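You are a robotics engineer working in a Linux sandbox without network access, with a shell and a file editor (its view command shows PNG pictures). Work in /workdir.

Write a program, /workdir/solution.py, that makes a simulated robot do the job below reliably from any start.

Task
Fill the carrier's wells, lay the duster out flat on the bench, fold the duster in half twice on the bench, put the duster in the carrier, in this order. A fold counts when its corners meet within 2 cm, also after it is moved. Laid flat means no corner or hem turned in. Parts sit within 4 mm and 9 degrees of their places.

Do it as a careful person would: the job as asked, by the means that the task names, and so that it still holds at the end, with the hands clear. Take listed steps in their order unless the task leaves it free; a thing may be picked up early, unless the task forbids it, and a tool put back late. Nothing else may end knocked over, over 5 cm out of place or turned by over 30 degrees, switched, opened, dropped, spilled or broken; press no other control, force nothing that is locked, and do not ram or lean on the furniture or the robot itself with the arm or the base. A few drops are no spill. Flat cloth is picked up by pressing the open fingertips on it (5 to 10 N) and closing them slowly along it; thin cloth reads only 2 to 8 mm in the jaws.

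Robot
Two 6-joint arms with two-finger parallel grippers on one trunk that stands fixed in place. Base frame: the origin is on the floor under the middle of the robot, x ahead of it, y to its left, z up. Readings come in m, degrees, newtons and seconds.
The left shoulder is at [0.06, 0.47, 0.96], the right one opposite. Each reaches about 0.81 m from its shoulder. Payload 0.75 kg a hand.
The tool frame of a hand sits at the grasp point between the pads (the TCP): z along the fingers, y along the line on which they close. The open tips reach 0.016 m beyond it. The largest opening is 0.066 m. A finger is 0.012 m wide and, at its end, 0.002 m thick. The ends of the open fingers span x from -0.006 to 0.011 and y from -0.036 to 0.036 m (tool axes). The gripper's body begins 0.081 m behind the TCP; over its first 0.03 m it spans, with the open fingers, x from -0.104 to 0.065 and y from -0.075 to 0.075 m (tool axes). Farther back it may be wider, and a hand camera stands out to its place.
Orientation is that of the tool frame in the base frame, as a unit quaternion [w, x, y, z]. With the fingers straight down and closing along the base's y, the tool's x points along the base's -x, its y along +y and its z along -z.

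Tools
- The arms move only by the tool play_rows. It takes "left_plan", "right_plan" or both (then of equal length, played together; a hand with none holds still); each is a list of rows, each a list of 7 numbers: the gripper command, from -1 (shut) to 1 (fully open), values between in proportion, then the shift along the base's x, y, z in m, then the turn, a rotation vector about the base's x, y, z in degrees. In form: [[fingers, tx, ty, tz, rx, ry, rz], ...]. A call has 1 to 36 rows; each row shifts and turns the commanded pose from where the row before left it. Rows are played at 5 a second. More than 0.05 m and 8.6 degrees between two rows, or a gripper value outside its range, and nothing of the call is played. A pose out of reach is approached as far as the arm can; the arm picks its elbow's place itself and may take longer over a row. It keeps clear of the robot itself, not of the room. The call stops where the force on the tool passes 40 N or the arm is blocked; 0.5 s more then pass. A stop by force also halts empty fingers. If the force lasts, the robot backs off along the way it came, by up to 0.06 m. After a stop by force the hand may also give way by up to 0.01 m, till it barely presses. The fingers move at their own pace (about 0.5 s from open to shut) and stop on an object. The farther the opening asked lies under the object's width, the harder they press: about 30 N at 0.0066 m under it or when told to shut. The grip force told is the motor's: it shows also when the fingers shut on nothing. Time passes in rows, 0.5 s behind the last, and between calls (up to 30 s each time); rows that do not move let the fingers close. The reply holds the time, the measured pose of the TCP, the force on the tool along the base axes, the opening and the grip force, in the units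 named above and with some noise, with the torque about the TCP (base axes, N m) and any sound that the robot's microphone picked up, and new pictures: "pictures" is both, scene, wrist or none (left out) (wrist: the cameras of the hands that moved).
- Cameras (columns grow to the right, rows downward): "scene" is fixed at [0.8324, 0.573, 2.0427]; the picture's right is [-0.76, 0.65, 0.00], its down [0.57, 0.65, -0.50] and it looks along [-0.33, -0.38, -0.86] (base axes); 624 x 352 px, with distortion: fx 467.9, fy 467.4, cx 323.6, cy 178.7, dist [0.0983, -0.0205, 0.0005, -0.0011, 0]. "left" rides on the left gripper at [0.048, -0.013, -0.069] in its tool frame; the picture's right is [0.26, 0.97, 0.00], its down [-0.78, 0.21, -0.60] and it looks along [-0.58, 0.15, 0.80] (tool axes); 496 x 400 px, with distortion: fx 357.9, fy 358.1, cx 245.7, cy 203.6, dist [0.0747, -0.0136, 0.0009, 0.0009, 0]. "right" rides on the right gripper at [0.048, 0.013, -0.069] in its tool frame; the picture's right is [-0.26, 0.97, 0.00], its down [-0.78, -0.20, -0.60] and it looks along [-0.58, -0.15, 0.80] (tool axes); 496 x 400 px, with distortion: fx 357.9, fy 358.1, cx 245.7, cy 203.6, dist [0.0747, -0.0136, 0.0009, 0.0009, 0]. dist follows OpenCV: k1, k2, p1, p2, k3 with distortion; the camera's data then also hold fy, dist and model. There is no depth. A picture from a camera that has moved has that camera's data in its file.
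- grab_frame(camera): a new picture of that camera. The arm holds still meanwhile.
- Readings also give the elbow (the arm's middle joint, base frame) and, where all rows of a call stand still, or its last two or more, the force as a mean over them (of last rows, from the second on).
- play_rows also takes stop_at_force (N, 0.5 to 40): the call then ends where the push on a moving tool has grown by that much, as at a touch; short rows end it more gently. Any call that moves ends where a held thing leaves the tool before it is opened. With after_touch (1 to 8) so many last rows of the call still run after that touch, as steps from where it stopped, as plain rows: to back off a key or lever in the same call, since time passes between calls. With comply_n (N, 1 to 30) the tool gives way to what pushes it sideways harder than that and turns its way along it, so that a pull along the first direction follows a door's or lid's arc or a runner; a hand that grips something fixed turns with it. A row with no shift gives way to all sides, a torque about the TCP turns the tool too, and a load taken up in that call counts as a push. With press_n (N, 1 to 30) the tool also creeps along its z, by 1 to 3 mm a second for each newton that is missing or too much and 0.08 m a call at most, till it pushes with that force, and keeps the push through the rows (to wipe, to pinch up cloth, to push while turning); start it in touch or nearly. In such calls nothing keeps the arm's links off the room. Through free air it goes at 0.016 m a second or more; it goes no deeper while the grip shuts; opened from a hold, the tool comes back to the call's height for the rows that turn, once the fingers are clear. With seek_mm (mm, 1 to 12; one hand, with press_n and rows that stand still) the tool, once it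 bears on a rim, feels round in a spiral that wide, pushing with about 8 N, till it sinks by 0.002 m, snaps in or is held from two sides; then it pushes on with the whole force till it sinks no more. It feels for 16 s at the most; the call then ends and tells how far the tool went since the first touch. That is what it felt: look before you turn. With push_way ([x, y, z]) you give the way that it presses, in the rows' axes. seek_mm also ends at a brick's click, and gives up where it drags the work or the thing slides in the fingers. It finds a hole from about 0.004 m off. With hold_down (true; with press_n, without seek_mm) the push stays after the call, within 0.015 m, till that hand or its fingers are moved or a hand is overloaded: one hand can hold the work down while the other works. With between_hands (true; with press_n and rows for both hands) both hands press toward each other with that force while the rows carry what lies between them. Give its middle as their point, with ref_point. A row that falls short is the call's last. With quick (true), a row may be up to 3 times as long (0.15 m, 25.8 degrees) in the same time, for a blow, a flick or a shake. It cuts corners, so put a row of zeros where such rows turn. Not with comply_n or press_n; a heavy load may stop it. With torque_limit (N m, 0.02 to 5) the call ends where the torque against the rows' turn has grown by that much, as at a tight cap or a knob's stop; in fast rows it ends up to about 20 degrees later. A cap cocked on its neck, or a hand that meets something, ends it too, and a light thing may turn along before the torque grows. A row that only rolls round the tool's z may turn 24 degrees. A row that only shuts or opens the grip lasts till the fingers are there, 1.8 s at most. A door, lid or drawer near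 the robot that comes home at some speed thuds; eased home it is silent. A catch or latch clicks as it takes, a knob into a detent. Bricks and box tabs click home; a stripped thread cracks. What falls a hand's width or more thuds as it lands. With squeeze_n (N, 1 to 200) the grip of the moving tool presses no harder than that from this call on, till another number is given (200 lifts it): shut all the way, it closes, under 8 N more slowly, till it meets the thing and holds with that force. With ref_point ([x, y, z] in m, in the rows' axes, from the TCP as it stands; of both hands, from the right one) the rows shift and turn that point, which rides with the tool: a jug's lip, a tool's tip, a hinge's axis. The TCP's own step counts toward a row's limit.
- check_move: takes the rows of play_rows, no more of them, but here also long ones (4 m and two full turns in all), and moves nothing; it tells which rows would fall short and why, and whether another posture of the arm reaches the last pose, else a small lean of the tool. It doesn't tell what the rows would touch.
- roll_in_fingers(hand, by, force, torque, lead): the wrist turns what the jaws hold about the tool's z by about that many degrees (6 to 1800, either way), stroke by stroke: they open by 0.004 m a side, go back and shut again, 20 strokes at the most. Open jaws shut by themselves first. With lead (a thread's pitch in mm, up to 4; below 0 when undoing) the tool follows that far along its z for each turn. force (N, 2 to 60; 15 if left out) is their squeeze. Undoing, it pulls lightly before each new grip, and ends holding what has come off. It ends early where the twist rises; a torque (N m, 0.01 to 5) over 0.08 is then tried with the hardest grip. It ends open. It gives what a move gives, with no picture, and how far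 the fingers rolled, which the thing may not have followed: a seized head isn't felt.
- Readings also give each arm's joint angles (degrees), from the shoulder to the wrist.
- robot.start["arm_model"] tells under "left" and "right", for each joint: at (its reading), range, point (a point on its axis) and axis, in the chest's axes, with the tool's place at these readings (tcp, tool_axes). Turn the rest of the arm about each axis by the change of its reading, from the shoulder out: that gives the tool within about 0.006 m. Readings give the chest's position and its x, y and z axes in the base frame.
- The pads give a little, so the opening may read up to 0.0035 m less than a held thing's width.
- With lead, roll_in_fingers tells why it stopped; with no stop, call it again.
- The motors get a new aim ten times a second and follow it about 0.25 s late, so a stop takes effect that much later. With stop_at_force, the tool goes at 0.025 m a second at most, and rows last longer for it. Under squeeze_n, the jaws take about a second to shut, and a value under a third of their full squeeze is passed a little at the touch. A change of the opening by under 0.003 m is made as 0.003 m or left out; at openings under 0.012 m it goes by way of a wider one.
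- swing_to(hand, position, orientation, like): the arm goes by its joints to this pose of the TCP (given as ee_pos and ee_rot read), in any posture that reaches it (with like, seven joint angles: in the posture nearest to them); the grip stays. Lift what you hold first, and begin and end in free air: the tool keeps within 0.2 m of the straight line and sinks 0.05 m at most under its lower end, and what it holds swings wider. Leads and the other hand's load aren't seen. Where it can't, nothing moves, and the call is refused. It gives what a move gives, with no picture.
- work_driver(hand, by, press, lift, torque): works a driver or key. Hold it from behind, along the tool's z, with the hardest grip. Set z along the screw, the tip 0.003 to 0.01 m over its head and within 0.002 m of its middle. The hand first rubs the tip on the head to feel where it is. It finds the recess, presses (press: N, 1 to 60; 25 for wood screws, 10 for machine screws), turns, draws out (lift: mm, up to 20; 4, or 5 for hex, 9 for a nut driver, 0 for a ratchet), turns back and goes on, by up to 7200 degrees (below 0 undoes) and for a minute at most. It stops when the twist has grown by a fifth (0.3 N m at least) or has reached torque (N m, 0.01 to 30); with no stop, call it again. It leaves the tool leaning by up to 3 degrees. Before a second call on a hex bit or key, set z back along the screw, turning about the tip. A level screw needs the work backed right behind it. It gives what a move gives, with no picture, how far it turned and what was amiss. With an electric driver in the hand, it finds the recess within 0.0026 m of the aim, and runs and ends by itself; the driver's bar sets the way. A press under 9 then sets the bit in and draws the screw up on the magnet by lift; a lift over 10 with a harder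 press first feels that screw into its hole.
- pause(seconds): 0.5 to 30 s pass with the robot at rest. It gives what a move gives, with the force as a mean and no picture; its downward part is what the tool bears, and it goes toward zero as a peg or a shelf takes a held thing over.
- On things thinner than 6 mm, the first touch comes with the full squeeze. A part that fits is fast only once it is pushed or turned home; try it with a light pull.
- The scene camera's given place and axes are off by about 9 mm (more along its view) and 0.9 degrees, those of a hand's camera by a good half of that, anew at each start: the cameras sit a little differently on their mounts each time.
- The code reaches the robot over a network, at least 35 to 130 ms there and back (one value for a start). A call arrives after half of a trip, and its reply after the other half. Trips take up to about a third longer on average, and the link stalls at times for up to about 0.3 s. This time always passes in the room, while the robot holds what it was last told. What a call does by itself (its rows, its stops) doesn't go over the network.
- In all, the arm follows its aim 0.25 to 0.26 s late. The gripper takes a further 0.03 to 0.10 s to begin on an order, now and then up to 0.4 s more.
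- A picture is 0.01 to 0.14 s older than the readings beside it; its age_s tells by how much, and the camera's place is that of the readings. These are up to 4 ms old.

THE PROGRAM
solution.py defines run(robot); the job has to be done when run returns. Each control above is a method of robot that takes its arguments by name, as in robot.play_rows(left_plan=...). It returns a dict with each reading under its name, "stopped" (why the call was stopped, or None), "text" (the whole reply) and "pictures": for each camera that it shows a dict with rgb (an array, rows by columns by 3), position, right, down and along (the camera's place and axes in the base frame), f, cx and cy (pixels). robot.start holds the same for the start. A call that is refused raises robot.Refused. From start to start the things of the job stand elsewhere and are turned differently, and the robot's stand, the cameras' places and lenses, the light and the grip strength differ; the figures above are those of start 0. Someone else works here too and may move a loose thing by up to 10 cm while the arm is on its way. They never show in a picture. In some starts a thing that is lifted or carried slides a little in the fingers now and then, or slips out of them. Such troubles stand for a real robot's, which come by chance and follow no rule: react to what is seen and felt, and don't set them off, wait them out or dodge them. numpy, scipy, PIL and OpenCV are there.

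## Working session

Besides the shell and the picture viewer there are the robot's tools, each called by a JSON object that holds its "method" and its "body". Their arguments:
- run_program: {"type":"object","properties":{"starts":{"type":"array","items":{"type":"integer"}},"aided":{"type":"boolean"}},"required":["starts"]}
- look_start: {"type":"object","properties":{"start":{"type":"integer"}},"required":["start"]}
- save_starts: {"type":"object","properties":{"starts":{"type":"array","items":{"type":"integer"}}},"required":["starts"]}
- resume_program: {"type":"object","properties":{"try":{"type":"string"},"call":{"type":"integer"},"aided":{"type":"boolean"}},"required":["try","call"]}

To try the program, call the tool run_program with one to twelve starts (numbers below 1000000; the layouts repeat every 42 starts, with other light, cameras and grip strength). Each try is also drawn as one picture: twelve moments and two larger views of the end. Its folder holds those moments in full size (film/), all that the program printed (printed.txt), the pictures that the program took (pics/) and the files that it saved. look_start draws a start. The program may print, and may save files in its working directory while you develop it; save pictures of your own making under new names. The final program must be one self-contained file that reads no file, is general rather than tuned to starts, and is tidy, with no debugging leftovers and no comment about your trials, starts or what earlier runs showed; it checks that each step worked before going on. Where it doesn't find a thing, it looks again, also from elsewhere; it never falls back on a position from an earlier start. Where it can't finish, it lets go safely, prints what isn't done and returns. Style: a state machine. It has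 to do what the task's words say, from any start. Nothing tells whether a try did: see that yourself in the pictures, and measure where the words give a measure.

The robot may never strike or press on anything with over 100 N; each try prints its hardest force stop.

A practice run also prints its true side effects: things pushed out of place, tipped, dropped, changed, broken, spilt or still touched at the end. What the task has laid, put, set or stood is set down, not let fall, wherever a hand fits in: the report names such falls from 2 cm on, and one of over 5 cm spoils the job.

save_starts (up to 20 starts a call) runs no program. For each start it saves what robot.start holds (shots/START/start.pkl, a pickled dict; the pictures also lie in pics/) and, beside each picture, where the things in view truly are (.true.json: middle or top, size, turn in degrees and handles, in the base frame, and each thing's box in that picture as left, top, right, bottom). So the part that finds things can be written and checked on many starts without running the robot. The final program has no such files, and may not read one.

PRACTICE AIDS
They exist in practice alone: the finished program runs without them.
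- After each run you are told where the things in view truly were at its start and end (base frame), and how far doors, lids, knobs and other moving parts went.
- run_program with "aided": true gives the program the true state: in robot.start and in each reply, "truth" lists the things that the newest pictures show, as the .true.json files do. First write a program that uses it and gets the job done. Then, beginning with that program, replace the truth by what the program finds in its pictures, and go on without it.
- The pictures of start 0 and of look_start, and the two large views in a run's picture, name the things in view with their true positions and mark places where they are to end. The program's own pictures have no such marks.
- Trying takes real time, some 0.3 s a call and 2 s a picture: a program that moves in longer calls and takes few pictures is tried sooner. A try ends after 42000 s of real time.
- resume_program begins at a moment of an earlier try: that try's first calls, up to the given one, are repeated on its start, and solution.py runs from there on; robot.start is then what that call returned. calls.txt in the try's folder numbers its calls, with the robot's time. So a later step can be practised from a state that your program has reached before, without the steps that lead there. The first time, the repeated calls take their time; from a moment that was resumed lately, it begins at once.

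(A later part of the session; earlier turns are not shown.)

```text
def shifted(frame, shift):
    return pose(frame[:3, :3], frame[:3, 3] + shift)


def nudged(frame, step):
    """The frame turned about its own origin by step[:3] and shifted by step[3:]."""
    return pose(turn(step[:3]) @ frame[:3, :3], frame[:3, 3] + step[3:])


def gap(frame, goal):
    """The step with which nudged() takes frame to goal."""
    return np.r_[turn_of(goal[:3, :3] @ frame[:3, :3].T), goal[:3, 3] - frame[:3, 3]]


def apply(frame, points):
    return np.asarray(points, float) @ frame[:3, :3].T + frame[:3, 3]


def inverse(frame):
    return pose(frame[:3, :3].T, -frame[:3, :3].T @ frame[:3, 3])


def length(vector):
    return np.linalg.norm(vector, axis=-1)


def unit(vector):
    return vector / np.maximum(length(vector), 1e-12)[..., None]


def bearing(vector):
    return np.degrees(np.arctan2(vector[1], vector[0]))


def way(degrees):
    return spin(degrees)[:, 0]


def wrap(degrees, period=360):
    return (degrees + period / 2) % period - period / 2


def at_height(point, height):
    return np.array([point[0], point[1], height])


def hand(yaw, lean=0.0, toward=None):
    """Fingers down with the camera looking along yaw; then the tips lean toward a bearing."""
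    axis = np.cross(way(yaw if toward is None else toward), UP)
    return turn(axis * np.radians(lean)) @ spin(yaw) @ np.diag([-1.0, 1.0, -1.0])


def holding(rotation, point, local=TIP):
    """The tool pose that brings a point of the tool to a point in the room."""
    return pose(rotation, np.asarray(point, float) - rotation @ local)


def between(first, last, count):
    step = gap(first, last)
    return [nudged(first, step * (i + 1) / count) for i in range(count)]


def soften(errors, scale):
    """Errors whose squares make a robust cost."""
    return np.sign(errors) * np.sqrt(np.log1p((errors / scale) ** 2)) * scale


# ---------------------------------------------------------------- pictures

class View:
    """A picture with its lens and the place it was taken from."""

    def __init__(self, picture):
        self.rgb = np.asarray(picture["rgb"], np.float32)
        u, _, vt = np.linalg.svd(np.array([picture[k] for k in ("right", "down", "along")], float).T)
        self.told = self.pose = pose(u @ vt, picture["position"])
        self.focal = np.array([picture["f"], picture.get("fy", picture["f"])], float)
        self.centre = np.array([picture["cx"], picture["cy"]], float)
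        self.dist = np.array(picture.get("dist", np.zeros(5)), float)
        self.size = np.array(self.rgb.shape[1::-1])
        self.clear = np.ones(self.rgb.shape[:2], bool)      # not hidden by the fingers
        self.joints = self.tool = None

    @property
    def eye(self):
        return self.pose[:3, 3]

    def pixels(self, points, camera=None):
        local = apply(inverse(self.pose if camera is None else camera), points)
        x, y = np.moveaxis(local[..., :2] / np.maximum(local[..., 2:], 1e-3), -1, 0)
        k1, k2, p1, p2, k3 = self.dist
        r2 = np.minimum(x * x + y * y, 2.0)
        k = 1 + r2 * (k1 + r2 * (k2 + r2 * k3))
        bent = [x * k + 2 * p1 * x * y + p2 * (r2 + 2 * x * x), y * k + p1 * (r2 + 2 * y * y) + 2 * p2 * x * y]
        return np.clip(np.stack(bent, -1) * self.focal + self.centre, -1e4, 1e4)

    def rays(self, pixels):
        """Directions of pixels in the camera's frame."""
        lens = np.array([[self.focal[0], 0, self.centre[0]], [0, self.focal[1], self.centre[1]], [0, 0, 1]])
        flat = cv2.undistortPoints(np.asarray(pixels, float).reshape(-1, 1, 2), lens, self.dist).reshape(-1, 2)
        return np.c_[flat, np.ones(len(flat))]

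    def on_level(self, pixels, height):
        rays = self.rays(pixels) @ self.pose[:3, :3].T
        return self.eye + rays * ((height - self.eye[2]) / np.minimum(rays[:, 2], -1e-3))[:, None]

    def sees(self, pixels):
        inside = ((pixels >= 2) & (pixels <= self.size - 3)).all(-1)
        index = np.clip(np.rint(pixels), 0, self.size - 1).astype(int)
        return inside & self.clear[index[..., 1], index[..., 0]]


def sample(image, pixels):
    return ndimage.map_coordinates(image, [pixels[..., 1], pixels[..., 0]], order=1, mode="nearest")


def blur(image, sigma):
    return cv2.GaussianBlur(image, (0, 0), sigma)


def peaks(scores):
    """Place (fractional index) and height of each row's highest score."""
    rows, best = np.arange(len(scores)), scores[:, 1:-1].argmax(1) + 1
    a, b, c = scores[rows, best - 1], scores[rows, best], scores[rows, best + 1]
    return best + np.clip(0.5 * (a - c) / np.minimum(a - 2 * b + c, -1e-6), -1, 1), b


class Grid:
    """A level raster over the bench; rows run along x, columns along y."""

    def __init__(self, low, high, step):
        self.low, self.step = np.array(low[:2], float), step
        self.shape = tuple(np.ceil((np.array(high[:2]) - self.low) / step).astype(int))

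    def points(self, height):
        cells = np.moveaxis(np.indices(self.shape), 0, -1)
        return np.concatenate([self.place(cells), np.full(self.shape + (1,), height)], -1)

    def place(self, cells):
        return self.low + np.asarray(cells) * self.step

    def cells(self, points):
        return (np.asarray(points)[..., :2] - self.low) / self.step

    def unwarp(self, view, image, height):
        """The image as seen from straight above, and where the view covers it."""
        pixels = view.pixels(self.points(height)).astype(np.float32)
        flat = cv2.remap(image, pixels[..., 0], pixels[..., 1], cv2.INTER_LINEAR, borderMode=cv2.BORDER_REPLICATE)
        return flat, view.sees(pixels)


# ---------------------------------------------------------------- the fingers in a hand's picture

def finger_corners(width):
    """Near and far corner of each fingertip, in the tool frame."""
    return np.array([[x, side * width / 2, 0.016] for side in (1, -1) for x in (0.0089, -0.0016)])


def finger_edges(width):
    """For each finger its near side, its end and its far side, as (from, to) in the tool frame."""
    corners, edges = finger_corners(width).reshape(2, 2, 3), []
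    for side, (near, far) in zip((1, -1), corners):
        edges += [(near, near + 0.024 * np.array([0.222, 0.37 * side, -1])), (near, far),
                  (far, far + 0.03 * np.array([-0.313, 0.075 * side, -1]))]
    return np.array(edges)


def hide_fingers(view, width):
    hidden = np.zeros(view.clear.shape, np.uint8)
    camera = inverse(view.tool) @ view.pose
    for near, _, far in finger_edges(width).reshape(2, 3, 2, 3):
        tips, sides = view.pixels(np.array([near, far]), camera).transpose(1, 0, 2)
        ends = tips + 900 * unit(sides - tips)
        outline = np.array([ends[0], tips[0], tips[1], ends[1]]).astype(np.int32)
        cv2.fillPoly(hidden, [outline], 1)
    view.clear = cv2.dilate(hidden, np.ones((7, 7), np.uint8)) == 0


def find_fingertips(view, mount, width):
    """Rays to the four corners of the fingertips, or None where the background hides them."""
    light = blur(view.rgb.mean(2), 0.8)
    edges = finger_edges(width)
    points = edges[:, :1] + np.linspace(0.12, 0.88, 12)[None, :, None] * (edges[:, 1:] - edges[:, :1])

    def outline(step):
        pixels = view.pixels(points, nudged(mount, step))
        normals = unit(pixels[:, -1] - pixels[:, 0])[:, ::-1] * [1, -1]
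        inside = pixels.reshape(2, -1, 2).mean(1).repeat(3, 0)
        normals *= np.sign(((pixels.mean(1) - inside) * normals).sum(1))[:, None]
        return pixels.reshape(-1, 2), normals.repeat(12, 0)

    step = np.zeros(6)
    for span in (45, 25, 12, 6, 4):
        pixels, normals = outline(step)
        offsets = np.arange(-span - 1, span + 1.01, 0.5)
        values = sample(light, pixels[:, None] + offsets[None, :, None] * normals[:, None])
        index, rise = peaks(values[:, 4:] - values[:, :-4])
        found, good = pixels + (index * 0.5 - span)[:, None] * normals, rise > 12

        def misfit(trial):
            guess, across = outline(trial)
            errors = ((guess - found) * across).sum(1) * good
            return np.r_[soften(errors, span / 5) / 0.5, trial[:3] / 0.015, trial[3:] / 0.006]
        step = least_squares(misfit, step, method="lm").x
    lines = []
    for edge, usable in zip(found.reshape(6, 12, 2), good.reshape(6, 12)):
        if usable.sum() < 8:
            return None
        rays = view.rays(edge[usable])
        dx, dy, x, y = cv2.fitLine(np.float32(rays[:, :2] * 400), cv2.DIST_HUBER, 0.3, 1e-3, 1e-3).ravel()
        lines.append(np.array([-dy, dx, (dy * x - dx * y) / 400]))
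        if np.median(abs(rays @ lines[-1])) > 0.001:
            return None
    rays = np.array([np.cross(lines[i], lines[i + 1]) for i in (0, 1, 3, 4)])
    rays /= rays[:, 2:]
    fitted = apply(inverse(nudged(mount, step)), finger_corners(width))
    return rays if abs(fitted / fitted[:, 2:] - rays).max() < 0.007 else None


# ---------------------------------------------------------------- the carrier

DECK = 0.025        # height of the wells' deck over the bench
FLOOR = 0.004       # of the wells' and the compartment's floor
WELLS = {           # in the carrier's frame: middle, half sizes of the painted ring, weights of its colour
    "screen spray": ((0.073, -0.079), (0.0211, 0), (0.2, 0.2, 0.2)),
    "contact cleaner": ((0.073, -0.1414), (0.0238, 0), (1, -0.5, -0.5)),
    "dusting brush": ((0.004, -0.079), (0.0172, 0), (1, 0, -1)),
    "heat paste": ((0.004, -0.1414), (0.0273, 0), (-1, 0, 1)),
    "solder dispenser": ((-0.065, -0.079), (0.0148, 0), (-0.6, 1, -0.4)),
    "fuse pack": ((-0.065, -0.1414), (0.0136, 0.0234), (0.5, 0, -0.5)),
}
WELLS_MIDDLE = np.array([0.004, -0.110, DECK])
COMPARTMENT = np.array([0.0, 0.065, FLOOR])


def carrier_at(x, y, yaw):
    return pose(turn(UP * yaw), (x, y, BENCH))


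def well_ring(name):
    """Points along a well's ring and their outward normals, in the carrier's frame."""
    middle, (a, b), _ = WELLS[name]
    if b:
        long, short = np.linspace(-0.8, 0.8, 12), np.linspace(-0.7, 0.7, 8)
        points = np.r_[np.c_[np.full(12, a), long * b], np.c_[short * a, np.full(8, b)]]
        normals = np.r_[np.tile([1.0, 0], (12, 1)), np.tile([0, 1.0], (8, 1))]
        points, normals = np.r_[points, -points], np.r_[normals, -normals]
    else:
        angles = np.arange(40) * np.pi / 20
        normals = np.c_[np.cos(angles), np.sin(angles)]
        points = a * normals
    return np.c_[points + middle, np.full(40, DECK)], np.c_[normals, np.zeros(40)]


def ring_colour(view, name):
    return view.rgb @ np.float32(WELLS[name][2])


def search_carrier(view, low, high, yaws):
    """The carrier's frame, as it seems in this view, where the pattern of the rings fits best."""
    grid = Grid(low, high, 0.002)
    ridges = {}
    for name in WELLS:
        flat, seen = grid.unwarp(view, ring_colour(view, name), BENCH + DECK)
        ridge = blur(flat, 0.8) - blur(flat, 2.0)
        ridges[name] = np.clip(ridge, -2.5, 2.5) * seen
    best, found = -np.inf, None
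    for scale in (0.9, 0.95, 1.0, 1.05, 1.1):
        def response(name, yaw):
            kernel = np.zeros((37, 37), np.float32)
            ring = (well_ring(name)[0] - [*WELLS[name][0], DECK]) @ spin(yaw).T * scale / grid.step
            np.add.at(kernel, tuple(np.rint(ring[:, :2] + 18).astype(int).T), 1 / len(ring))
            return cv2.filter2D(ridges[name], -1, kernel, borderType=cv2.BORDER_CONSTANT)
        discs = {name: cv2.dilate(response(name, 0), np.ones((3, 3))) for name in WELLS if not WELLS[name][1][1]}
        for yaw in yaws:
            total = 0
            for name, (middle, _, _) in WELLS.items():
                scores = discs[name] if name in discs else cv2.dilate(response(name, yaw), np.ones((3, 3)))
                offset = spin(yaw)[:2, :2] @ (middle - WELLS_MIDDLE[:2]) * scale / grid.step
                total = total + cv2.warpAffine(scores, np.float32([[1, 0, -offset[1]], [0, 1, -offset[0]]]),
                                               scores.shape[::-1])
            total = blur(total, 1.0)
            if total.max() > best:
                best, found = total.max(), (scale, yaw, np.unravel_index(total.argmax(), total.shape))
    scale, yaw, cell = found
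    middle = view.eye + (at_height(grid.place(cell), BENCH + DECK) - view.eye) / scale
    return holding(spin(yaw), middle, WELLS_MIDDLE), best


def fit_rings(view, carrier, spans=(0.008, 0.004, 0.002, 0.0015), trust=(0.1, 0.05)):
    """The camera's pose in the carrier's frame, its weight matrix and how many ring points agree."""
    prior = camera = inverse(carrier) @ view.pose
    colours = {name: blur(ring_colour(view, name), 0.8) for name in WELLS}
    fine, side = 0.00025, 12
    for span in spans:
        marks, normals, rays = [], [], []
        offsets = np.arange(-span - side * fine, span + (side + 0.5) * fine, fine)
        for name in WELLS:
            points, outward = well_ring(name)
            pixels = view.pixels(points[:, None] + offsets[None, :, None] * outward[:, None], camera)
            values = ndimage.uniform_filter1d(sample(colours[name], pixels), 5, axis=1)
            middle, inner, outer = values[:, side:-side], values[:, :-2 * side], values[:, 2 * side:]
            index, _ = peaks(ndimage.gaussian_filter1d(middle - (inner + outer) / 2, 2, axis=1))
            height = (middle - np.maximum(inner, outer))[np.arange(40), np.rint(index).astype(int)]
            good = view.sees(pixels).all(1) & (height > max(4, 0.35 * np.percentile(height, 80)))
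            if good.any():
                marks.append(points[good])
                normals.append(outward[good])
                rays.append(view.rays(view.pixels(points + (index * fine - span)[:, None] * outward, camera)[good]))
        if sum(map(len, marks)) < 30:
            return None, None, 0
        marks, normals, rays = np.vstack(marks), np.vstack(normals), np.vstack(rays)

        def errors(step):
            trial = nudged(camera, step)
            sight = rays @ trial[:3, :3].T
            run = (DECK - trial[2, 3]) / sight[:, 2]
            return ((trial[:3, 3] + sight * run[:, None] - marks) * normals).sum(1) / run * view.focal[0]

        def misfit(step):
            return np.r_[soften(errors(step), span * 300) / 0.25, gap(prior, nudged(camera, step)) / np.repeat(trust, 3)]
        fit = least_squares(misfit, np.zeros(6), method="lm")
        agreeing = int((abs(errors(fit.x)) < 0.7).sum())
        camera = nudged(camera, fit.x)
    spread = np.linalg.inv(fit.jac.T @ fit.jac) + np.diag(np.repeat([0.002, 0.0005], 3) ** 2)
    return camera, np.linalg.cholesky(np.linalg.inv(spread)).T, agreeing


# ---------------------------------------------------------------- the arms

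def order(width):
    """The gripper command for an opening."""
    return np.clip(2 * np.asarray(width) / OPENING - 1, -1, 1)


class Arm:
    """One arm: its kinematics, the errors of its readings and the slack in its joints."""

    JOINTS = [0, 1, 3, 4, 5, 6]
    # Unknowns: joint offsets, base shift, camera mount (turn, shift), joint gains.
    USUAL = np.r_[np.radians([0, -1.25, 0.55, 0, 0, 0]), 0, 0, -0.006, [0] * 6, 0.002, -0.006, -0.011, 0.003, -0.011, -0.004]
    SPREAD = np.r_[np.radians([0.8, 0.5, 0.6, 3, 3, 3]), 0.01, 0.005, 0.003, [0.008] * 3, [0.005] * 3, [0.004] * 6]
    TYPICAL = np.radians([0, 10, 95, 0, 70, 0])

    def __init__(self, side, start):
        self.side = side
        model = start["arm_model"][side]
        chest = pose(np.array(start["chest axes"], float).T, start["chest position"])
        self.zero = np.radians(model["at"])[self.JOINTS]
        self.limits = np.radians(model["range"])[self.JOINTS]
        self.axes = unit(np.array(model["axis"])[self.JOINTS] @ chest[:3, :3].T)
        self.pivots = apply(chest, np.array(model["point"])[self.JOINTS])
        u, _, vt = np.linalg.svd(np.array(model["tool_axes"]).T)
        self.rest = chest @ pose(u @ vt, model["tcp"])
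        self.shoulder = self.pivots[1]
        self.span = length(self.pivots[2] - self.pivots[1]) + length(self.pivots[4] - self.pivots[2])
        self.wrist = apply(inverse(self.rest), self.pivots[4])
        self.errors = self.USUAL
        self.slack = np.zeros(6)
        self.grip = 1.0
        self.read(start)
        self.mount = inverse(self.chain(self.joints)[0]) @ View(start["pictures"][side]).told

    def read(self, reply):
        w, x, y, z = reply[self.side + "_ee_rot"]
        told = pose(Rotation.from_quat([x, y, z, w]).as_matrix(), reply[self.side + "_ee_pos"])
        self.joints = self.solve(told, np.radians(reply[self.side + "_joint angles"])[self.JOINTS])
        self.width = reply[self.side + "_gripper_width"]
        self.force = np.array(reply.get(self.side + "_mean force", reply[self.side + "_ft_force"]))

    def chain(self, joints):
        """The tool's pose at these joint angles, and its Jacobian."""
        frame, axes, pivots = np.eye(4), np.empty((6, 3)), np.empty((6, 3))
        for i in range(6):
            axes[i], pivots[i] = frame[:3, :3] @ self.axes[i], apply(frame, self.pivots[i])
            rotation = turn(self.axes[i] * (joints[i] - self.zero[i]))
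            frame = frame @ pose(rotation, self.pivots[i] - rotation @ self.pivots[i])
        tool = frame @ self.rest
        return tool, np.c_[axes, np.cross(axes, tool[:3, 3] - pivots)].T

    def solve(self, tool, joints):
        for _ in range(25):
            frame, jacobian = self.chain(joints)
            miss = gap(frame, tool)
            if abs(miss).max() < 1e-5:
                break
            step = np.linalg.solve(jacobian.T @ jacobian + 1e-5 * np.eye(6), jacobian.T @ miss)
            joints = joints + step * min(1.0, 0.4 / abs(step).max())
        return joints

    def true_joints(self, joints, errors):
        return joints + errors[:6] + errors[15:] * (joints - self.TYPICAL)

    def tool_at(self, joints, errors=None):
        """Where the tool truly is when the joints read so."""
        errors = self.errors if errors is None else errors
        return shifted(self.chain(self.true_joints(joints, errors))[0], errors[6:9])

    def joints_for(self, tool, near):
        offsets, gains = self.errors[:6], self.errors[15:]
        joints = self.solve(shifted(tool, -self.errors[6:9]), self.true_joints(near, self.errors))
        return (joints - offsets + gains * self.TYPICAL) / (1 + gains)

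    @property
    def tool(self):
        return self.tool_at(self.joints)

    @property
    def tip(self):
        return apply(self.tool, TIP)

    def camera_at(self, view, errors=None):
        errors = self.errors if errors is None else errors
        mount = inverse(self.chain(view.joints)[0]) @ view.told
        return self.tool_at(view.joints, errors) @ nudged(mount, errors[9:15])

    def toward(self, point):
        return bearing(np.asarray(point)[:2] - self.shoulder[:2])

    def stretch(self, tool):
        """How much of its length the arm needs for this pose."""
        return length(apply(tool, self.wrist) - self.errors[6:9] - self.shoulder) / self.span

    def allows(self, joints):
        """Within the joints' ranges, and with the wrist well away from lying straight."""
        margin = np.radians(5)
        return bool((joints > self.limits[:, 0] + margin).all() and (joints < self.limits[:, 1] - margin).all()
                    and abs(joints[3]) < np.radians(90) and joints[4] > np.radians(12))

    def posture(self, tool):
        """The joint readings for a pose, or None if it is out of reach."""
        if not 0.33 < self.stretch(tool) < 0.975:
            return None
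        heading = self.toward(apply(tool, self.wrist)) * self.axes[0][2]
        roll = wrap(self.toward(tool[:3, 3]) - bearing(tool[:3, 1]) + 90) * self.axes[0][2]
        joints = self.joints_for(tool, self.TYPICAL + np.radians([heading, 0, 0, 0, 0, roll]))
        return joints if abs(gap(self.tool_at(joints), tool)).max() < 1e-3 and self.allows(joints) else None

    def reaches(self, tool):
        return self.posture(tool) is not None

    def route(self, first, goal):
        """Poses along the way to a goal: a straight line if the joints can follow it, else by the joints."""
        last = self.posture(goal)
        line, joints = between(self.tool_at(first), goal, 12), [first]
        for tool in line:
            joints.append(self.joints_for(tool, joints[-1]))
        straight = (all(map(self.allows, joints[2:])) and max(map(self.stretch, line)) < 0.985
                    and abs(np.diff(joints, axis=0)).max() < 0.5)
        if last is None or straight and abs(joints[-1] - last).max() < 0.01:
            return np.array(joints)
        return np.linspace(first, last, 13)

    def aiming(self, rotation, point, distance, spot=(0.0, -0.1)):
        """The tool pose that shows a point, at this distance, between the fingers."""
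        mount = nudged(self.mount, self.errors[9:15])
        return holding(rotation, point, apply(mount, distance * unit(np.array([*spot, 1.0]))))

    def friction(self):
        """By how much each joint trails its command; the shoulder's share grows with the reach."""
        reach = length(self.tip[:2] - self.shoulder[:2])
        return np.radians([0.18, 0.25 + 1.15 * reach, 0.4, 0.2, 0.25, 0.2])

    def rows(self, tools, grips):
        """Rows that take the tool through these true poses, allowing for the joints' friction."""
        joints, slack, friction = self.joints, self.slack, self.friction()
        command, rows = self.chain(joints + slack)[0], []
        for tool, grip in zip(tools, grips):
            if tool is not None:
                goal = self.joints_for(tool, joints)
                urge = np.clip((goal - joints) / np.radians(0.08), -1, 1)
                slack = slack + abs(urge) ** 2 * (np.sign(urge) * friction - slack)
                joints = goal
            step = gap(command, self.chain(joints + slack)[0])
            step /= max(1.0, length(step[:3]) / np.radians(8.5), length(step[3:]) / 0.049)
            command = nudged(command, step)
            rows.append([float(v) for v in (grip, *step[3:], *np.degrees(step[:3]))])
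        return rows, (self.joints, joints + slack, slack)

    def catch_up(self, before, aim, slack):
        """After a move: a joint that was dragged along trails by its friction, the others by what is left."""
        friction = self.friction()
        dragged = (self.joints - before) * np.sign(slack) > np.radians(0.15)
        self.slack = np.clip(np.where(dragged, slack, aim - self.joints), -friction, friction)


class Rig:
    """Both arms and the cameras, in true coordinates."""

    def __init__(self, robot):
        self.robot = robot
        self.left, self.right = Arm("left", robot.start), Arm("right", robot.start)
        self.arms = [self.left, self.right]
        self.reply = robot.start

    def other(self, arm):
        return self.left if arm is self.right else self.right

    def take(self, reply):
        self.reply = reply
        for arm in self.arms:
            arm.read(reply)

    def play(self, paths, grips=None, **options):
        """Play poses (None: stand still) row by row. Returns why it was stopped, or None."""
        count = max(map(len, paths.values()))
        for first in range(0, count, 36):
            plans, aims = {}, {}
            for arm, path in paths.items():
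                tools = (list(path) + [None] * count)[:count][first:first + 36]
                orders = np.broadcast_to((grips or {}).get(arm, arm.grip), count)[first:first + 36]
                plans[arm.side + "_plan"], aims[arm] = arm.rows(tools, orders)
                arm.grip = float(orders[-1])
            self.take(self.robot.play_rows(**plans, **options))
            for arm, aim in aims.items():
                arm.catch_up(*aim)
                if "measured one" in (self.reply["stopped"] or ""):
                    arm.slack = np.zeros(6)
            if "left the tool" in (self.reply["stopped"] or ""):
                self.take(self.robot.pause(seconds=1.5))        # the empty fingers shut meanwhile
                return "slipped"
            if self.reply["stopped"] or "out of reach" in self.reply["text"]:
                return self.reply["stopped"] or "out of reach"
        return None

    def move(self, goals, speed=0.15, **options):
        """Take each arm along straight lines through its poses, all in step."""
        goals = {arm: way_ if isinstance(way_, list) else [way_] for arm, way_ in goals.items()}
        paths, joints = {arm: [] for arm in goals}, {arm: arm.joints for arm in goals}
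        for leg in zip(*goals.values()):
            routes = {arm: arm.route(joints[arm], goal) for arm, goal in zip(goals, leg)}
            count = 1
            for arm, route in routes.items():
                tools = [arm.tool_at(j) for j in route]
                steps = np.array([gap(a, b) for a, b in zip(tools, tools[1:])])
                need = np.maximum(length(steps[:, 3:]) / min(speed / 5, 0.042), length(steps[:, :3]) / np.radians(7))
                count = max(count, int(np.ceil(need.max() * len(need))))
            for arm, route in routes.items():
                shares = np.arange(1, count + 1) / count * (len(route) - 1)
                along = np.array([np.interp(shares, np.arange(len(route)), column) for column in route.T]).T
                paths[arm] += [arm.tool_at(j) for j in along]
                joints[arm] = route[-1]
        return self.play(paths, **options)

    def settle(self, goals, within=0.001, tries=5):
        """Correct what friction and sag have left."""
        for _ in range(tries):
            misses = [gap(arm.tool, goal) for arm, goal in goals.items()]
            if all(length(m[3:]) < within and length(m[:3]) < within * 8 for m in misses):
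                return
            if self.play({arm: [goal, None] for arm, goal in goals.items()}):
                return

    def set_grip(self, arm, width, **options):
        self.play({arm: [None] * 3}, {arm: order(width)}, **options)

    def look(self, arm):
        reply = self.robot.play_rows(**{arm.side + "_plan": [[arm.grip, 0, 0, 0, 0, 0, 0]]}, pictures="wrist")
        self.take(reply)
        view = View(reply["pictures"][arm.side])
        view.joints, view.tool = arm.joints, arm.tool
        view.pose = arm.camera_at(view)
        hide_fingers(view, arm.width)
        return view

    def look_scene(self):
        return View(self.robot.grab_frame(camera="scene")["pictures"]["scene"])


class Calibration:
    """Finds the errors of the arms' readings, and the carrier, from views of its rings."""

    def __init__(self, rig):
        self.rig = rig
        self.sightings, self.fingertips = [], {}
        self.place = None       # x, y and yaw of the carrier

    @property
    def carrier(self):
        return carrier_at(*self.place)

    def add_fingertips(self, arm, view):
        rays = find_fingertips(view, arm.mount, arm.width)
        if rays is not None:
            self.fingertips[arm] = (rays, arm.width)
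            self.solve()
        return rays is not None

    def add_rings(self, arm, view, low, high, yaws):
        seeming, _ = search_carrier(view, low, high, yaws)
        camera, weight, agreeing = fit_rings(view, seeming)
        if agreeing < 100 or length(turn_of((view.pose @ inverse(camera))[:3, :3])[:2]) > np.radians(12):
            return False
        if self.place is None:
            seeming = view.pose @ inverse(camera)
            self.place = np.array([*seeming[:2, 3], np.radians(bearing(seeming[:3, 0]))])
        self.sightings.append((arm, view, camera, weight))
        self.solve()
        return True

    def solve(self):
        arms, count = self.rig.arms, len(Arm.SPREAD)
        before = np.zeros(3) if self.place is None else self.place

        def misfit(unknowns):
            errors = dict(zip(arms, unknowns[3:].reshape(2, count)))
            into = inverse(carrier_at(*unknowns[:3]))
            terms = [unknowns[:3] - before] + [(errors[arm] - Arm.USUAL) / Arm.SPREAD for arm in arms]
            for arm, view, camera, weight in self.sightings:
                terms.append(soften(weight @ gap(camera, into @ arm.camera_at(view, errors[arm])), 4))
            for arm, (rays, width) in self.fingertips.items():
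                corners = apply(inverse(nudged(arm.mount, errors[arm][9:15])), finger_corners(width))
                terms.append(((corners / corners[:, 2:] - rays)[:, :2] / 0.002).ravel())
            return np.concatenate(terms)
        fit = least_squares(misfit, np.r_[before, arms[0].errors, arms[1].errors], method="lm", xtol=1e-4, ftol=1e-4)
        for arm, errors in zip(arms, fit.x[3:].reshape(2, count)):
            arm.errors = errors
        if self.place is not None:
            self.place = fit.x[:3]
```

```bash
cd /workdir && cat dev/b_sight.py dev/c_parts.py
```

```text
from a_core import *


# ---------------------------------------------------------------- seeing the parts

COLOURS = {     # middle and spread of log(red / green), log(blue / green) and log(brightness)
    "white": ((0.0, -0.03, 5.15), (0.07, 0.08, 0.5)),
    "steel": ((0.06, -0.09, 4.7), (0.14, 0.12, 0.5)),
    "black": ((0.02, -0.01, 4.0), (0.08, 0.08, 0.45)),
    "red": ((0.9, -0.08, 4.3), (0.33, 0.13, 0.6)),
    "green": ((-0.45, -0.38, 4.1), (0.2, 0.22, 0.6)),
    "blue": ((-0.43, 0.42, 4.5), (0.2, 0.18, 0.6)),
    "navy": ((-0.26, 0.36, 4.1), (0.2, 0.2, 0.55)),
    "orange": ((0.53, -0.57, 4.6), (0.13, 0.24, 0.6)),
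    "brown": ((0.29, -0.26, 4.1), (0.09, 0.13, 0.45)),
}


def colour_maps(view):
    """For each colour, how well each pixel matches it (0 to 1)."""
    rgb = blur(view.rgb, 0.8) + 12
    traits = np.log(np.dstack([rgb[..., 0] / rgb[..., 1], rgb[..., 2] / rgb[..., 1], rgb.mean(2)]))
    return {name: 1 / (1 + (((traits - np.float32(middle)) / np.float32(spread)) ** 2).sum(2) ** 2 / 4)
            for name, (middle, spread) in COLOURS.items()}


def turned(*profile):
    """Corner points of a round piece, from (height, radius) pairs in mm."""
    angles = np.arange(32) * np.pi / 16
    return np.vstack([np.c_[r * np.cos(angles), r * np.sin(angles), np.full(32, z)] for z, r in profile]) / 1000


class Part:
    """A thing for one of the wells. Its frame sits in the middle of its foot, z along its height."""

    def __init__(self, name, colour, hold, pieces):
        self.name, self.colour, self.hold, self.pieces = name, colour, hold, pieces
        self.points = np.vstack(list(pieces.values()))
        self.height, self.radius = self.points[:, 2].max(), length(self.points[:, :2]).max()
        self.round = not WELLS[name][1][1]
        self.frame, self.fallen = None, False       # as it was last seen
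        self.handled = False

    @property
    def middle(self):
        return apply(self.frame, UP * self.height / 2)

    def sunk(self):
        """What shows of it over the deck when it stands in its well."""
        return Part(self.name, self.colour, self.hold, {
            colour: np.maximum(points, [-1, -1, DECK - FLOOR]) for colour, points in self.pieces.items()})

    def poses(self, fallen):
        """The ways in which it may stand or, after a fall, lie or lean, as rotations."""
        upright = [np.eye(3)] if self.round else [spin(yaw) for yaw in range(-90, 90, 15)]
        if not fallen:
            return upright
        return upright + [spin(yaw) @ turn(axis * np.radians(tilt)) for axis in np.eye(3)[self.round:2]
                          for tilt, step in ((30, 40), (60, 24), (90, 15)) for yaw in range(0, 360, step)]

    def drawn(self, view, frame):
        """For each colour: points of its outline (part frame), their pixels, outward normals, and pixels inside."""
        eye, nearer, result = apply(inverse(frame), view.eye), [], {}

        def free(pixels, margin):
            beyond = [((pixels[:, None] - corners) * normals).sum(2).max(1) for corners, normals in nearer]
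            return np.min(beyond + [np.full(len(pixels), np.inf)], 0) > margin
        for colour, points in sorted(self.pieces.items(), key=lambda piece: max(
                piece[1][:, 2].min() - eye[2], eye[2] - piece[1][:, 2].max())):
            pixels = view.pixels(apply(frame, points))
            hull = cv2.convexHull(np.float32(pixels), returnPoints=False).ravel()
            ring = np.r_[hull, hull[0]]
            sides = np.diff(pixels[ring], axis=0)
            normals, along = unit(sides)[:, ::-1] * [1, -1], np.r_[0, np.cumsum(length(sides))]
            stops = (np.arange(60) + 0.5) / 60 * along[-1]
            rim = np.stack([np.interp(stops, along, column) for column in points[ring].T], -1)
            seen, middle = view.pixels(apply(frame, rim)), pixels[hull].mean(0)
            inner = np.vstack([middle + (seen[k % 2::2] - middle) * share for k, share in enumerate((0.92, 0.82, 0.65, 0.35))])
            keep = free(seen, 2.0)
            result[colour] = rim[keep], seen[keep], normals[np.searchsorted(along, stops) - 1][keep], inner[free(inner, 0.7)]
            nearer.append((pixels[hull], normals))
        return result

    def likeness(self, view, maps, frame, shifts=np.zeros((1, 2)), apart=0.8):
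        """How well the picture shows the part in this pose (up to 1), for some shifts in pixels.

        apart: how much it counts against the pose that the colours go on outside the outline."""
        reach = 0.003 * view.focal[0] / length(view.eye - apply(frame, UP * self.height / 2))
        total, weights = 0.0, 0.0
        for colour, (_, rim, normals, inner) in self.drawn(view, frame).items():
            if len(inner) < 5 or len(rim) < 5:
                continue
            means = []
            for pixels, unknown in ((inner, 0.3), (rim + reach * normals, 0.1)):
                pixels = pixels[None] + shifts[:, None]
                means.append(np.where(view.sees(pixels), sample(maps[colour], pixels), unknown).mean(1))
            main = colour == self.colour
            total = total + (1 + main) * np.log(np.maximum(means[0] - apart * (1.0 if main else 0.15) * means[1], 0.02))
            weights += 1 + main
        return np.exp(total / weights) if weights > 1 else np.zeros(len(shifts))

    def fit(self, view, maps, frame, freedom, spans=(0.005, 0.003, 0.0015)):
        """Pull the outline onto the picture's edges. freedom maps unit errors to a step of nudged()."""
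        tones = np.sqrt(blur(view.rgb, 0.7) + 8)
        pivot = pose(position=UP * self.hold)
        scale = view.focal[0] / length(view.eye - apply(frame, UP * self.height / 2))

        def moved(unknowns):
            return nudged(frame @ pivot, freedom @ unknowns) @ inverse(pivot)
        unknowns, share = np.zeros(freedom.shape[1]), 0.0
        for span in np.maximum(np.array(spans) * scale, 2.0):
            marks, normals, found, count = [], [], [], 0
            offsets = np.arange(-span - 1.5, span + 1.6, 0.5)
            for colour, (points, pixels, outward, _) in self.drawn(view, moved(unknowns)).items():
                lines = pixels[:, None] + offsets[None, :, None] * outward[:, None]
                values = np.stack([sample(tones[..., k], lines) for k in range(3)], -1)
                inside = sample(maps[colour], lines)
                scores = length(values[:, 6:] - values[:, :-6]) * (0.15 + inside[:, :-6]) * (1.5 - inside[:, 6:])
                index, height = peaks(scores)
                good = view.sees(lines).all(1) & (height > 0.35)
                marks.append(points[good])
                normals.append(outward[good])
                found.append((pixels + (index * 0.5 - span)[:, None] * outward)[good])
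                count += view.sees(lines).all(1).sum()
            marks, normals, found = np.vstack(marks), np.vstack(normals), np.vstack(found)
            if len(marks) < 12:
                return frame, 0.0

            def errors(trial):
                return ((view.pixels(apply(moved(trial), marks)) - found) * normals).sum(1)
            unknowns = least_squares(lambda trial: np.r_[soften(errors(trial), span / 3) / 1.5, trial], unknowns, method="lm").x
            share = (abs(errors(unknowns)) < max(1.0, 0.0006 * scale)).sum() / count
        return moved(unknowns), share

    def freedom(self, fallen):
        """How far a fit may turn and shift it."""
        if fallen:
            return np.diag([0.15, 0.15, 0.3, 0.02, 0.02, 0.015])
        return np.diag([0.004, 0.004, 0.0 if self.round else 0.3, 0.02, 0.02, 0.002])

    def search(self, view, maps, fallen=False):
        """Its likeliest pose in a view and the likeness: standing on the bench or the tray, or in any pose."""
        patches, _ = ndimage.label(ndimage.binary_opening(ndimage.binary_closing(
            (maps[self.colour] > 0.5) & view.clear, iterations=2), iterations=2))
        sizes = np.bincount(patches.ravel(), minlength=2)[1:]
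        heart, seeds, trials = self.pieces[self.colour].mean(0), [], []
        for patch in [k + 1 for k in np.argsort(-sizes)[:4] if sizes[k] > 40]:
            pixel = np.argwhere(patches == patch).mean(0)[::-1]
            for rotation in self.poses(fallen):
                level = BENCH + (0.012 if fallen else FLOOR) - ((self.points - heart) @ rotation[2]).min()
                middle = view.on_level(pixel, level)[0]
                if 0.1 < length(middle - view.eye) < 0.6:
                    shown = self.drawn(view, holding(rotation, middle, heart))[self.colour][3]
                    if len(shown):
                        seeds.append((rotation, view.on_level(2 * pixel - shown.mean(0), level)[0]))
        if self.frame is not None and fallen == self.fallen:
            seeds.append((self.frame[:3, :3], apply(self.frame, heart)))
        for rotation, middle in seeds:
            shifts = (np.argwhere(np.ones((7, 7))) - 3) * 0.0035 * view.focal[0] / length(middle - view.eye)
            scores = self.likeness(view, maps, holding(rotation, middle, heart), shifts)
            middle = view.on_level(view.pixels(middle) + shifts[scores.argmax()], middle[2])[0]
            trials.append((scores.max(), holding(rotation, middle, heart)))
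        best = None, 0.0
        for score, frame in sorted(trials, key=lambda trial: -trial[0])[:14 if fallen else 6]:
            if score > max(0.3, best[1] - 0.1):
                for _ in range(1 + fallen):
                    frame, share = self.fit(view, maps, frame, self.freedom(fallen))
                points = apply(frame, self.points)
                score = self.likeness(view, maps, frame)[0] * share * view.sees(view.pixels(points)).mean()
                if score > best[1] and -0.01 < points[:, 2].min() - BENCH < 0.045:
                    best = frame, score
        return best

    def find(self, view, maps, beat, thorough=True):
        """Take over its pose from this view if it shows there better than `beat`. Returns the best likeness."""
        frame, score = self.search(view, maps)
        fallen = False
        unmoved = frame is not None and self.frame is not None and length(gap(frame, self.frame)[3:]) < 0.01
        if thorough and not (unmoved and score > 0.45):
            other, other_score = self.search(view, maps, fallen=True)
            if other_score > score + 0.08:
                frame, score, fallen = self.right_way_up(view, other), other_score, True
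        if score > beat:
            self.frame, self.fallen = frame, fallen
        return max(score, beat)

    def right_way_up(self, view, frame):
        """A lying box has the same outline either way round; its bold lettering is nearer its top."""
        if self.round or frame[2, 2] > 0.7:
            return frame
        face = self.points[:, 0].max() * np.sign(apply(inverse(frame), view.eye)[0])
        upper, lower = (np.mean([sample(view.rgb[..., 0], view.pixels(apply(frame, [
            (face, y, z + dz) for y in np.linspace(-0.015, 0.015, 30)]))).std() for dz in (-0.003, 0, 0.003)])
            for z in (0.034, 0.018))
        return frame if upper >= lower else frame @ pose(np.diag([1.0, -1, -1]), UP * self.height)


def make_parts():
    box = np.array([[x, y, z] for x in (-0.0107, 0.0107) for y in (-0.021, 0.021) for z in (0, 0.052)])
    return [
        Part("heat paste", "navy", 0.047, {
            "navy": turned((0, 23), (1.2, 24), (33, 24)), "white": turned((33, 24), (45, 24), (46, 23))}),
        Part("contact cleaner", "red", 0.078, {
            "red": turned((0, 19.7), (1, 20.5), (71, 20.5)), "white": turned((71, 20.5), (93.7, 20.5), (95, 19.2))}),
        Part("screen spray", "blue", 0.068, {
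            "white": turned((0, 16), (1.5, 17.5), (73.5, 17.5), (75, 16)),
            "blue": turned((75, 10.8), (104, 10.8), (105, 9.7))}),
        Part("dusting brush", "brown", 0.052, {
            "brown": turned((0, 13), (1, 14), (43, 14)), "steel": turned((43, 13), (54, 13)),
            "black": turned((54, 12), (72, 14.5), (80, 11.4))}),
        Part("solder dispenser", "green", 0.054, {
            "green": turned((0, 10.7), (1, 11.5), (51, 11.5)), "white": turned((51, 11.5), (60.8, 11.5), (62, 10.3))}),
        Part("fuse pack", "orange", 0.049, {"orange": box}),
    ]
from d_setup import *
from b_sight import *


# ---------------------------------------------------------------- room for the hand

OVER_PARTS = BENCH + 0.13       # fingertips at this height pass over everything


def hand_points(opening):
    """Points on the fingers, the camera and the front of the gripper's body, in the tool frame."""
    fingers = [(x, side * y, TIP[2] - back) for back in np.arange(0, 0.1, 0.008) for side in (1, -1)
               for x in np.linspace(-0.004 - 0.313 * back, 0.01 + 0.222 * back, 4)
               for y in np.linspace(opening / 2, opening / 2 + 0.003 + 0.37 * back, 3)]
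    body = [(x, y, -0.081) for x in np.linspace(-0.104, 0.065, 12) for y in np.linspace(-0.075, 0.075, 11)
            if abs(x) < 0.05 or abs(y) < 0.035]
    camera = [(x, y, -0.066) for x in (0.035, 0.05, 0.065) for y in (-0.03, -0.015, 0, 0.015, 0.03)]
    return np.array(fingers + body + camera)


def solid(part, margin=0.0):
    """An obstacle: the frame of its foot, its half sizes and the radius by which its plan is rounded."""
    half = part.points.max(0) * ([0, 0, 0.5] if part.round else [1, 1, 0.5]) + UP * margin / 4
    return part.frame, half, part.radius * part.round + margin


def carrier_solids(carrier):
    """The deck and the walls with their handles."""
    boxes = (((0, -0.112), (0.112, 0.068, DECK / 2)), ((0.11, 0), (0.003, 0.18, 0.016)),
             ((-0.11, 0), (0.003, 0.18, 0.016)), ((0, 0.188), (0.112, 0.013, 0.017)), ((0, -0.188), (0.112, 0.013, 0.017)))
    return [(carrier @ pose(position=(x, y, 0)), np.array(half), 0.0) for (x, y), half in boxes]


def clearance(points, solids):
    least = points[:, 2].min() - BENCH
    for frame, half, radius in solids:
        beyond = abs(apply(inverse(frame), points) - UP * half[2]) - half
        sideways = length(np.maximum(beyond[:, :2], 0)) + np.minimum(beyond[:, :2].max(1), 0) - radius
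        least = min(least, np.maximum(sideways, beyond[:, 2]).min())
    return least


def backed(tool, distance):
    return shifted(tool, -distance * tool[:3, 2])


def hovering(tool):
    """The pose from which the hand goes in: back along its fingers and above everything."""
    tool = backed(tool, 0.07)
    return shifted(tool, UP * max(0.0, OVER_PARTS - apply(tool, hand_points(OPENING))[:, 2].min()))


def width_in(part, hold):
    return np.ptp(part.points @ hold[:3, 1])


def cheapest(arm, part, frame, hold, spare, solids):
    """Of the poses that leave the part as in this frame, the one with most room and ease for the hand, behind its cost."""
    points, rated = hand_points(min(width_in(part, hold) + spare, OPENING)), []
    for yaw in range(0, 360, 10 if part.round else 180):
        tool = frame @ pose(spin(yaw)) @ hold
        if arm.stretch(tool) < 0.955 and tool[2, 2] < -0.45 and abs(tool[2, 1]) < 0.3:
            room = clearance(apply(tool, points), solids)
            twist = abs(wrap(bearing(tool[:3, 1]) - 90 - arm.toward(tool[:3, 3])))
            if room > -0.001:
                strain = 20 * max(0, arm.stretch(tool) - 0.91) + twist / 200 + abs(tool[2, 1])
                rated.append((120 * max(0, 0.008 - room) + strain, tool))
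    for cost, tool in sorted(rated, key=lambda choice: choice[0]):
        if arm.reaches(tool) and arm.reaches(hovering(tool)):
            return cost, tool @ inverse(hold)
    return np.inf, None


def plan_hold(arm, part, goal, solids):
    """How to hold the part (the tool in its frame) to take it up and stand it at the goal, behind the cost."""
    depths = [(part.hold, 0.0, 0.0), (part.hold - 0.006, 0.009, 0.5)]
    if part.hold + 0.02 < part.height:
        depths.append((part.hold + 0.012, 0.0, 0.1))
    best = np.inf, None
    for lean in sorted(range(-56, 57, 8), key=abs):
        for yaw, (height, back, cost) in itertools.product((0,) if part.round else (0, 90), depths):
            hold, cost = backed(pose(hand(yaw, lean), UP * height), back), cost + abs(lean) / 60
            if cost < best[0]:
                taking, frame = cheapest(arm, part, part.frame, hold, 0.018, solids)
                if cost + taking < best[0]:
                    cost += taking + cheapest(arm, part, goal, hold, 0.009, solids)[0]
                    if cost < best[0]:
                        best = cost, inverse(part.frame) @ frame @ hold
    return best


def plan_carry(arm, part, held, last, solids, detour):
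    """A low, clear way from where the hand is to above a tool pose. held: the part in the tool frame."""
    points = np.vstack([hand_points(arm.width), apply(held, part.points)])
    best = np.inf, None
    for height, share in itertools.product(np.arange(0.048, 0.14, 0.012), (0.0, 0.4, 0.8)):
        if height + 0.01 * share < best[0]:
            ends = [shifted(tool, UP * (BENCH + height - apply(tool, points)[:, 2].min())) for tool in (arm.tool, last)]
            bend = between(*ends, 2)[0]
            bend = shifted(bend, share * at_height(detour - bend[:3, 3], 0))
            swept = np.vstack([apply(tool, points) for tool in between(ends[0], bend, 10) + between(bend, ends[1], 10)[:-2]])
            cost = height + 0.01 * share + 10 * max(0.0, 0.012 - clearance(swept, solids))
            if cost < best[0]:
                best = cost, [ends[0], bend, ends[1]]
    return best[1]


def well_frame(carrier, name):
    return carrier @ pose(position=(*WELLS[name][0], FLOOR))


# ---------------------------------------------------------------- handling the parts

SURE = 0.3          # likeness from which a part counts as seen


def rise(rig, arm):
    """Take the hand up out from among the parts."""
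    if apply(arm.tool, hand_points(arm.width))[:, 2].min() < OVER_PARTS - 0.01:
        rig.move({arm: [backed(arm.tool, 0.05), hovering(arm.tool)]}, speed=0.1)


def look_down(rig, arm, point, distance, yaw=0.0):
    """A view of a point from above the parts, and its colours. yaw: from the arm's own direction."""
    rise(rig, arm)
    tool = viewpoint(arm, point, distance, yaw, 12, floor=OVER_PARTS + 0.02, spot=(0.0, -0.18))
    rig.move({arm: tool}, speed=0.2, grips={arm: 1})
    view = rig.look(arm)
    return view, colour_maps(view)


def grasp(rig, arm, part, hold):
    """Go in, make sure that the part is still there, shut the fingers on it and lift it a little."""
    tool, width = part.frame @ hold, width_in(part, hold)
    rig.move({arm: [hovering(tool), backed(tool, 0.065)]}, grips={arm: order(width + 0.018)})
    rig.move({arm: backed(tool, 0.04)}, speed=0.08)
    view = rig.look(arm)
    frame, share = part.fit(view, colour_maps(view), part.frame, part.freedom(part.fallen) * [1, 1, 1, 1, 1, 2])
    print('   near %.2f' % share, (frame[:3, 3] - part.frame[:3, 3]) * 1e3)  # DEV
    if share < 0.55:
        raise Setback(f"the {part.name} is no longer where it was seen")
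    tool = frame @ hold
    stop = rig.move({arm: [backed(tool, 0.03), backed(tool, 0.012)]}, speed=0.06) or rig.move({arm: tool}, speed=0.04)
    if stop or length(gap(arm.tool, tool)[3:]) > 0.008:
        raise Setback(f"the hand did not get to the {part.name}")
    rig.settle({arm: tool}, 0.002, 2)
    rig.set_grip(arm, 0, squeeze_n=20 if part.round else 14)
    if abs(arm.width - width) > 0.007:
        rig.set_grip(arm, width + 0.018)
        raise Setback(f"the fingers missed the {part.name}")
    rig.move({arm: shifted(arm.tool, UP * 0.02)}, speed=0.06)


def still_held(arm, part):
    if arm.width < 0.012:
        raise Setback(f"the {part.name} slipped out of the fingers")


def in_fingers(rig, arm, part, held):
    """Where the part now sits in the tool frame."""
    view, tool = rig.look(arm), arm.tool
    still_held(arm, part)
    maps, freedom = colour_maps(view), np.zeros((6, 6))
    freedom[:3, :3], freedom[3:, 3:] = tool[:3, :3] * [0.03, 0.15, 0.03], tool[:3, :3] * [0.006, 0.0007, 0.008]
    best = part.fit(view, maps, tool @ held, freedom)
    if best[1] < 0.8:
        slid = [tool @ pose(turn([0, np.radians(pitch), 0]), (x, 0, z)) @ held
                for pitch in range(-30, 31, 10) for x in (-0.008, 0, 0.008) for z in (-0.008, 0, 0.008, 0.016)]
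        slid.sort(key=lambda frame: -part.likeness(view, maps, frame)[0])
        best = max([best] + [part.fit(view, maps, frame, freedom) for frame in slid[:6]], key=lambda fit: fit[1])
    print('   in hand %.2f' % best[1], (gap(held, inverse(tool) @ best[0]) * np.repeat([57.3, 1e3], 3)).round(1), arm.width)  # DEV
    return inverse(tool) @ best[0] if best[1] > 0.5 else held


def set_down(rig, arm, part, held, goal):
    """Lower the part until its foot bears on the floor at the goal, and let it go there."""
    for attempt in range(4):
        over = shifted(goal @ inverse(held), UP * (DECK + 0.001))
        rig.move({arm: [shifted(over, UP * 0.005), over]}, speed=0.04)
        rig.settle({arm: over}, 0.001, 3)
        still_held(arm, part)
        rig.move({arm: shifted(over, -UP * 0.016)}, speed=0.025, stop_at_force=9)
        for press in range(3):
            still_held(arm, part)
            height = (arm.tool @ held)[2, 3] - goal[2, 3]
            if height > 0.015 and attempt + press > 1:
                rig.play({arm: [None] * 8}, press_n=6, push_way=[0, 0, -1], seek_mm=5)
            elif height > 0.003 or not press:
                rig.play({arm: [None] * 7}, press_n=4 + press, push_way=[0, 0, -1])
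        print('   down', ((arm.tool @ held)[:3, 3] - goal[:3, 3]) * 1e3)  # DEV
        if abs((arm.tool @ held)[2, 3] - goal[2, 3]) > 0.005 or arm.width < 0.012:
            held = in_fingers(rig, arm, part, held)
        if (arm.tool @ held)[2, 3] - goal[2, 3] < 0.007:
            rig.set_grip(arm, width_in(part, inverse(held)) + 0.009)
            return True
        rig.move({arm: shifted(arm.tool, UP * 0.012)}, speed=0.04)
        held = in_fingers(rig, arm, part, held)
    return False


def seated(part, view, maps, well):
    """Whether the view shows the part standing in this well."""
    shown = part.sunk()
    frame, share = shown.fit(view, maps, well, np.diag([0.03, 0.03, 0.05, 0.003, 0.003, 0.004]))
    miss = length(apply(frame, UP * part.height) - apply(well, UP * part.height))
    print('   seated %.2f %.2f %.1f mm' % (share, shown.likeness(view, maps, frame, apart=0)[0], miss * 1e3))  # DEV
    return share > 0.45 and shown.likeness(view, maps, frame, apart=0)[0] > 0.3 and miss < 0.008


def follow_carrier(calibration, view):
    """Keep track of the carrier, should it have been pushed. Returns whether its rings were seen."""
    carrier = calibration.carrier
    middle = apply(carrier, WELLS_MIDDLE)
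    camera, _, agreeing = fit_rings(view, carrier, (0.005, 0.003, 0.0015), (0.015, 0.005))
    if agreeing < 60:
        seeming, _ = search_carrier(view, middle - 0.2, middle + 0.2, bearing(carrier[:3, 0]) + np.arange(-32, 33, 4))
        camera, _, agreeing = fit_rings(view, seeming, trust=(0.03, 0.01))
        if agreeing < 70:
            print('   rings lost', agreeing)  # DEV
            return False
    seeming = view.pose @ inverse(camera)
    found = view.on_level(view.pixels(apply(seeming, WELLS_MIDDLE)), BENCH + DECK)[0]
    print('   rings', agreeing, (found - middle) * 1e3, '%.1f' % (bearing(seeming[:3, 0]) - bearing(carrier[:3, 0])))  # DEV
    if length(found - middle) > 0.0025 or abs(wrap(bearing(seeming[:3, 0]) - bearing(carrier[:3, 0]))) > 2:
        carrier = holding(spin(bearing(seeming[:3, 0])), found, WELLS_MIDDLE)
        calibration.place = np.array([*carrier[:2, 3], np.radians(bearing(carrier[:3, 0]))])
    return True
```

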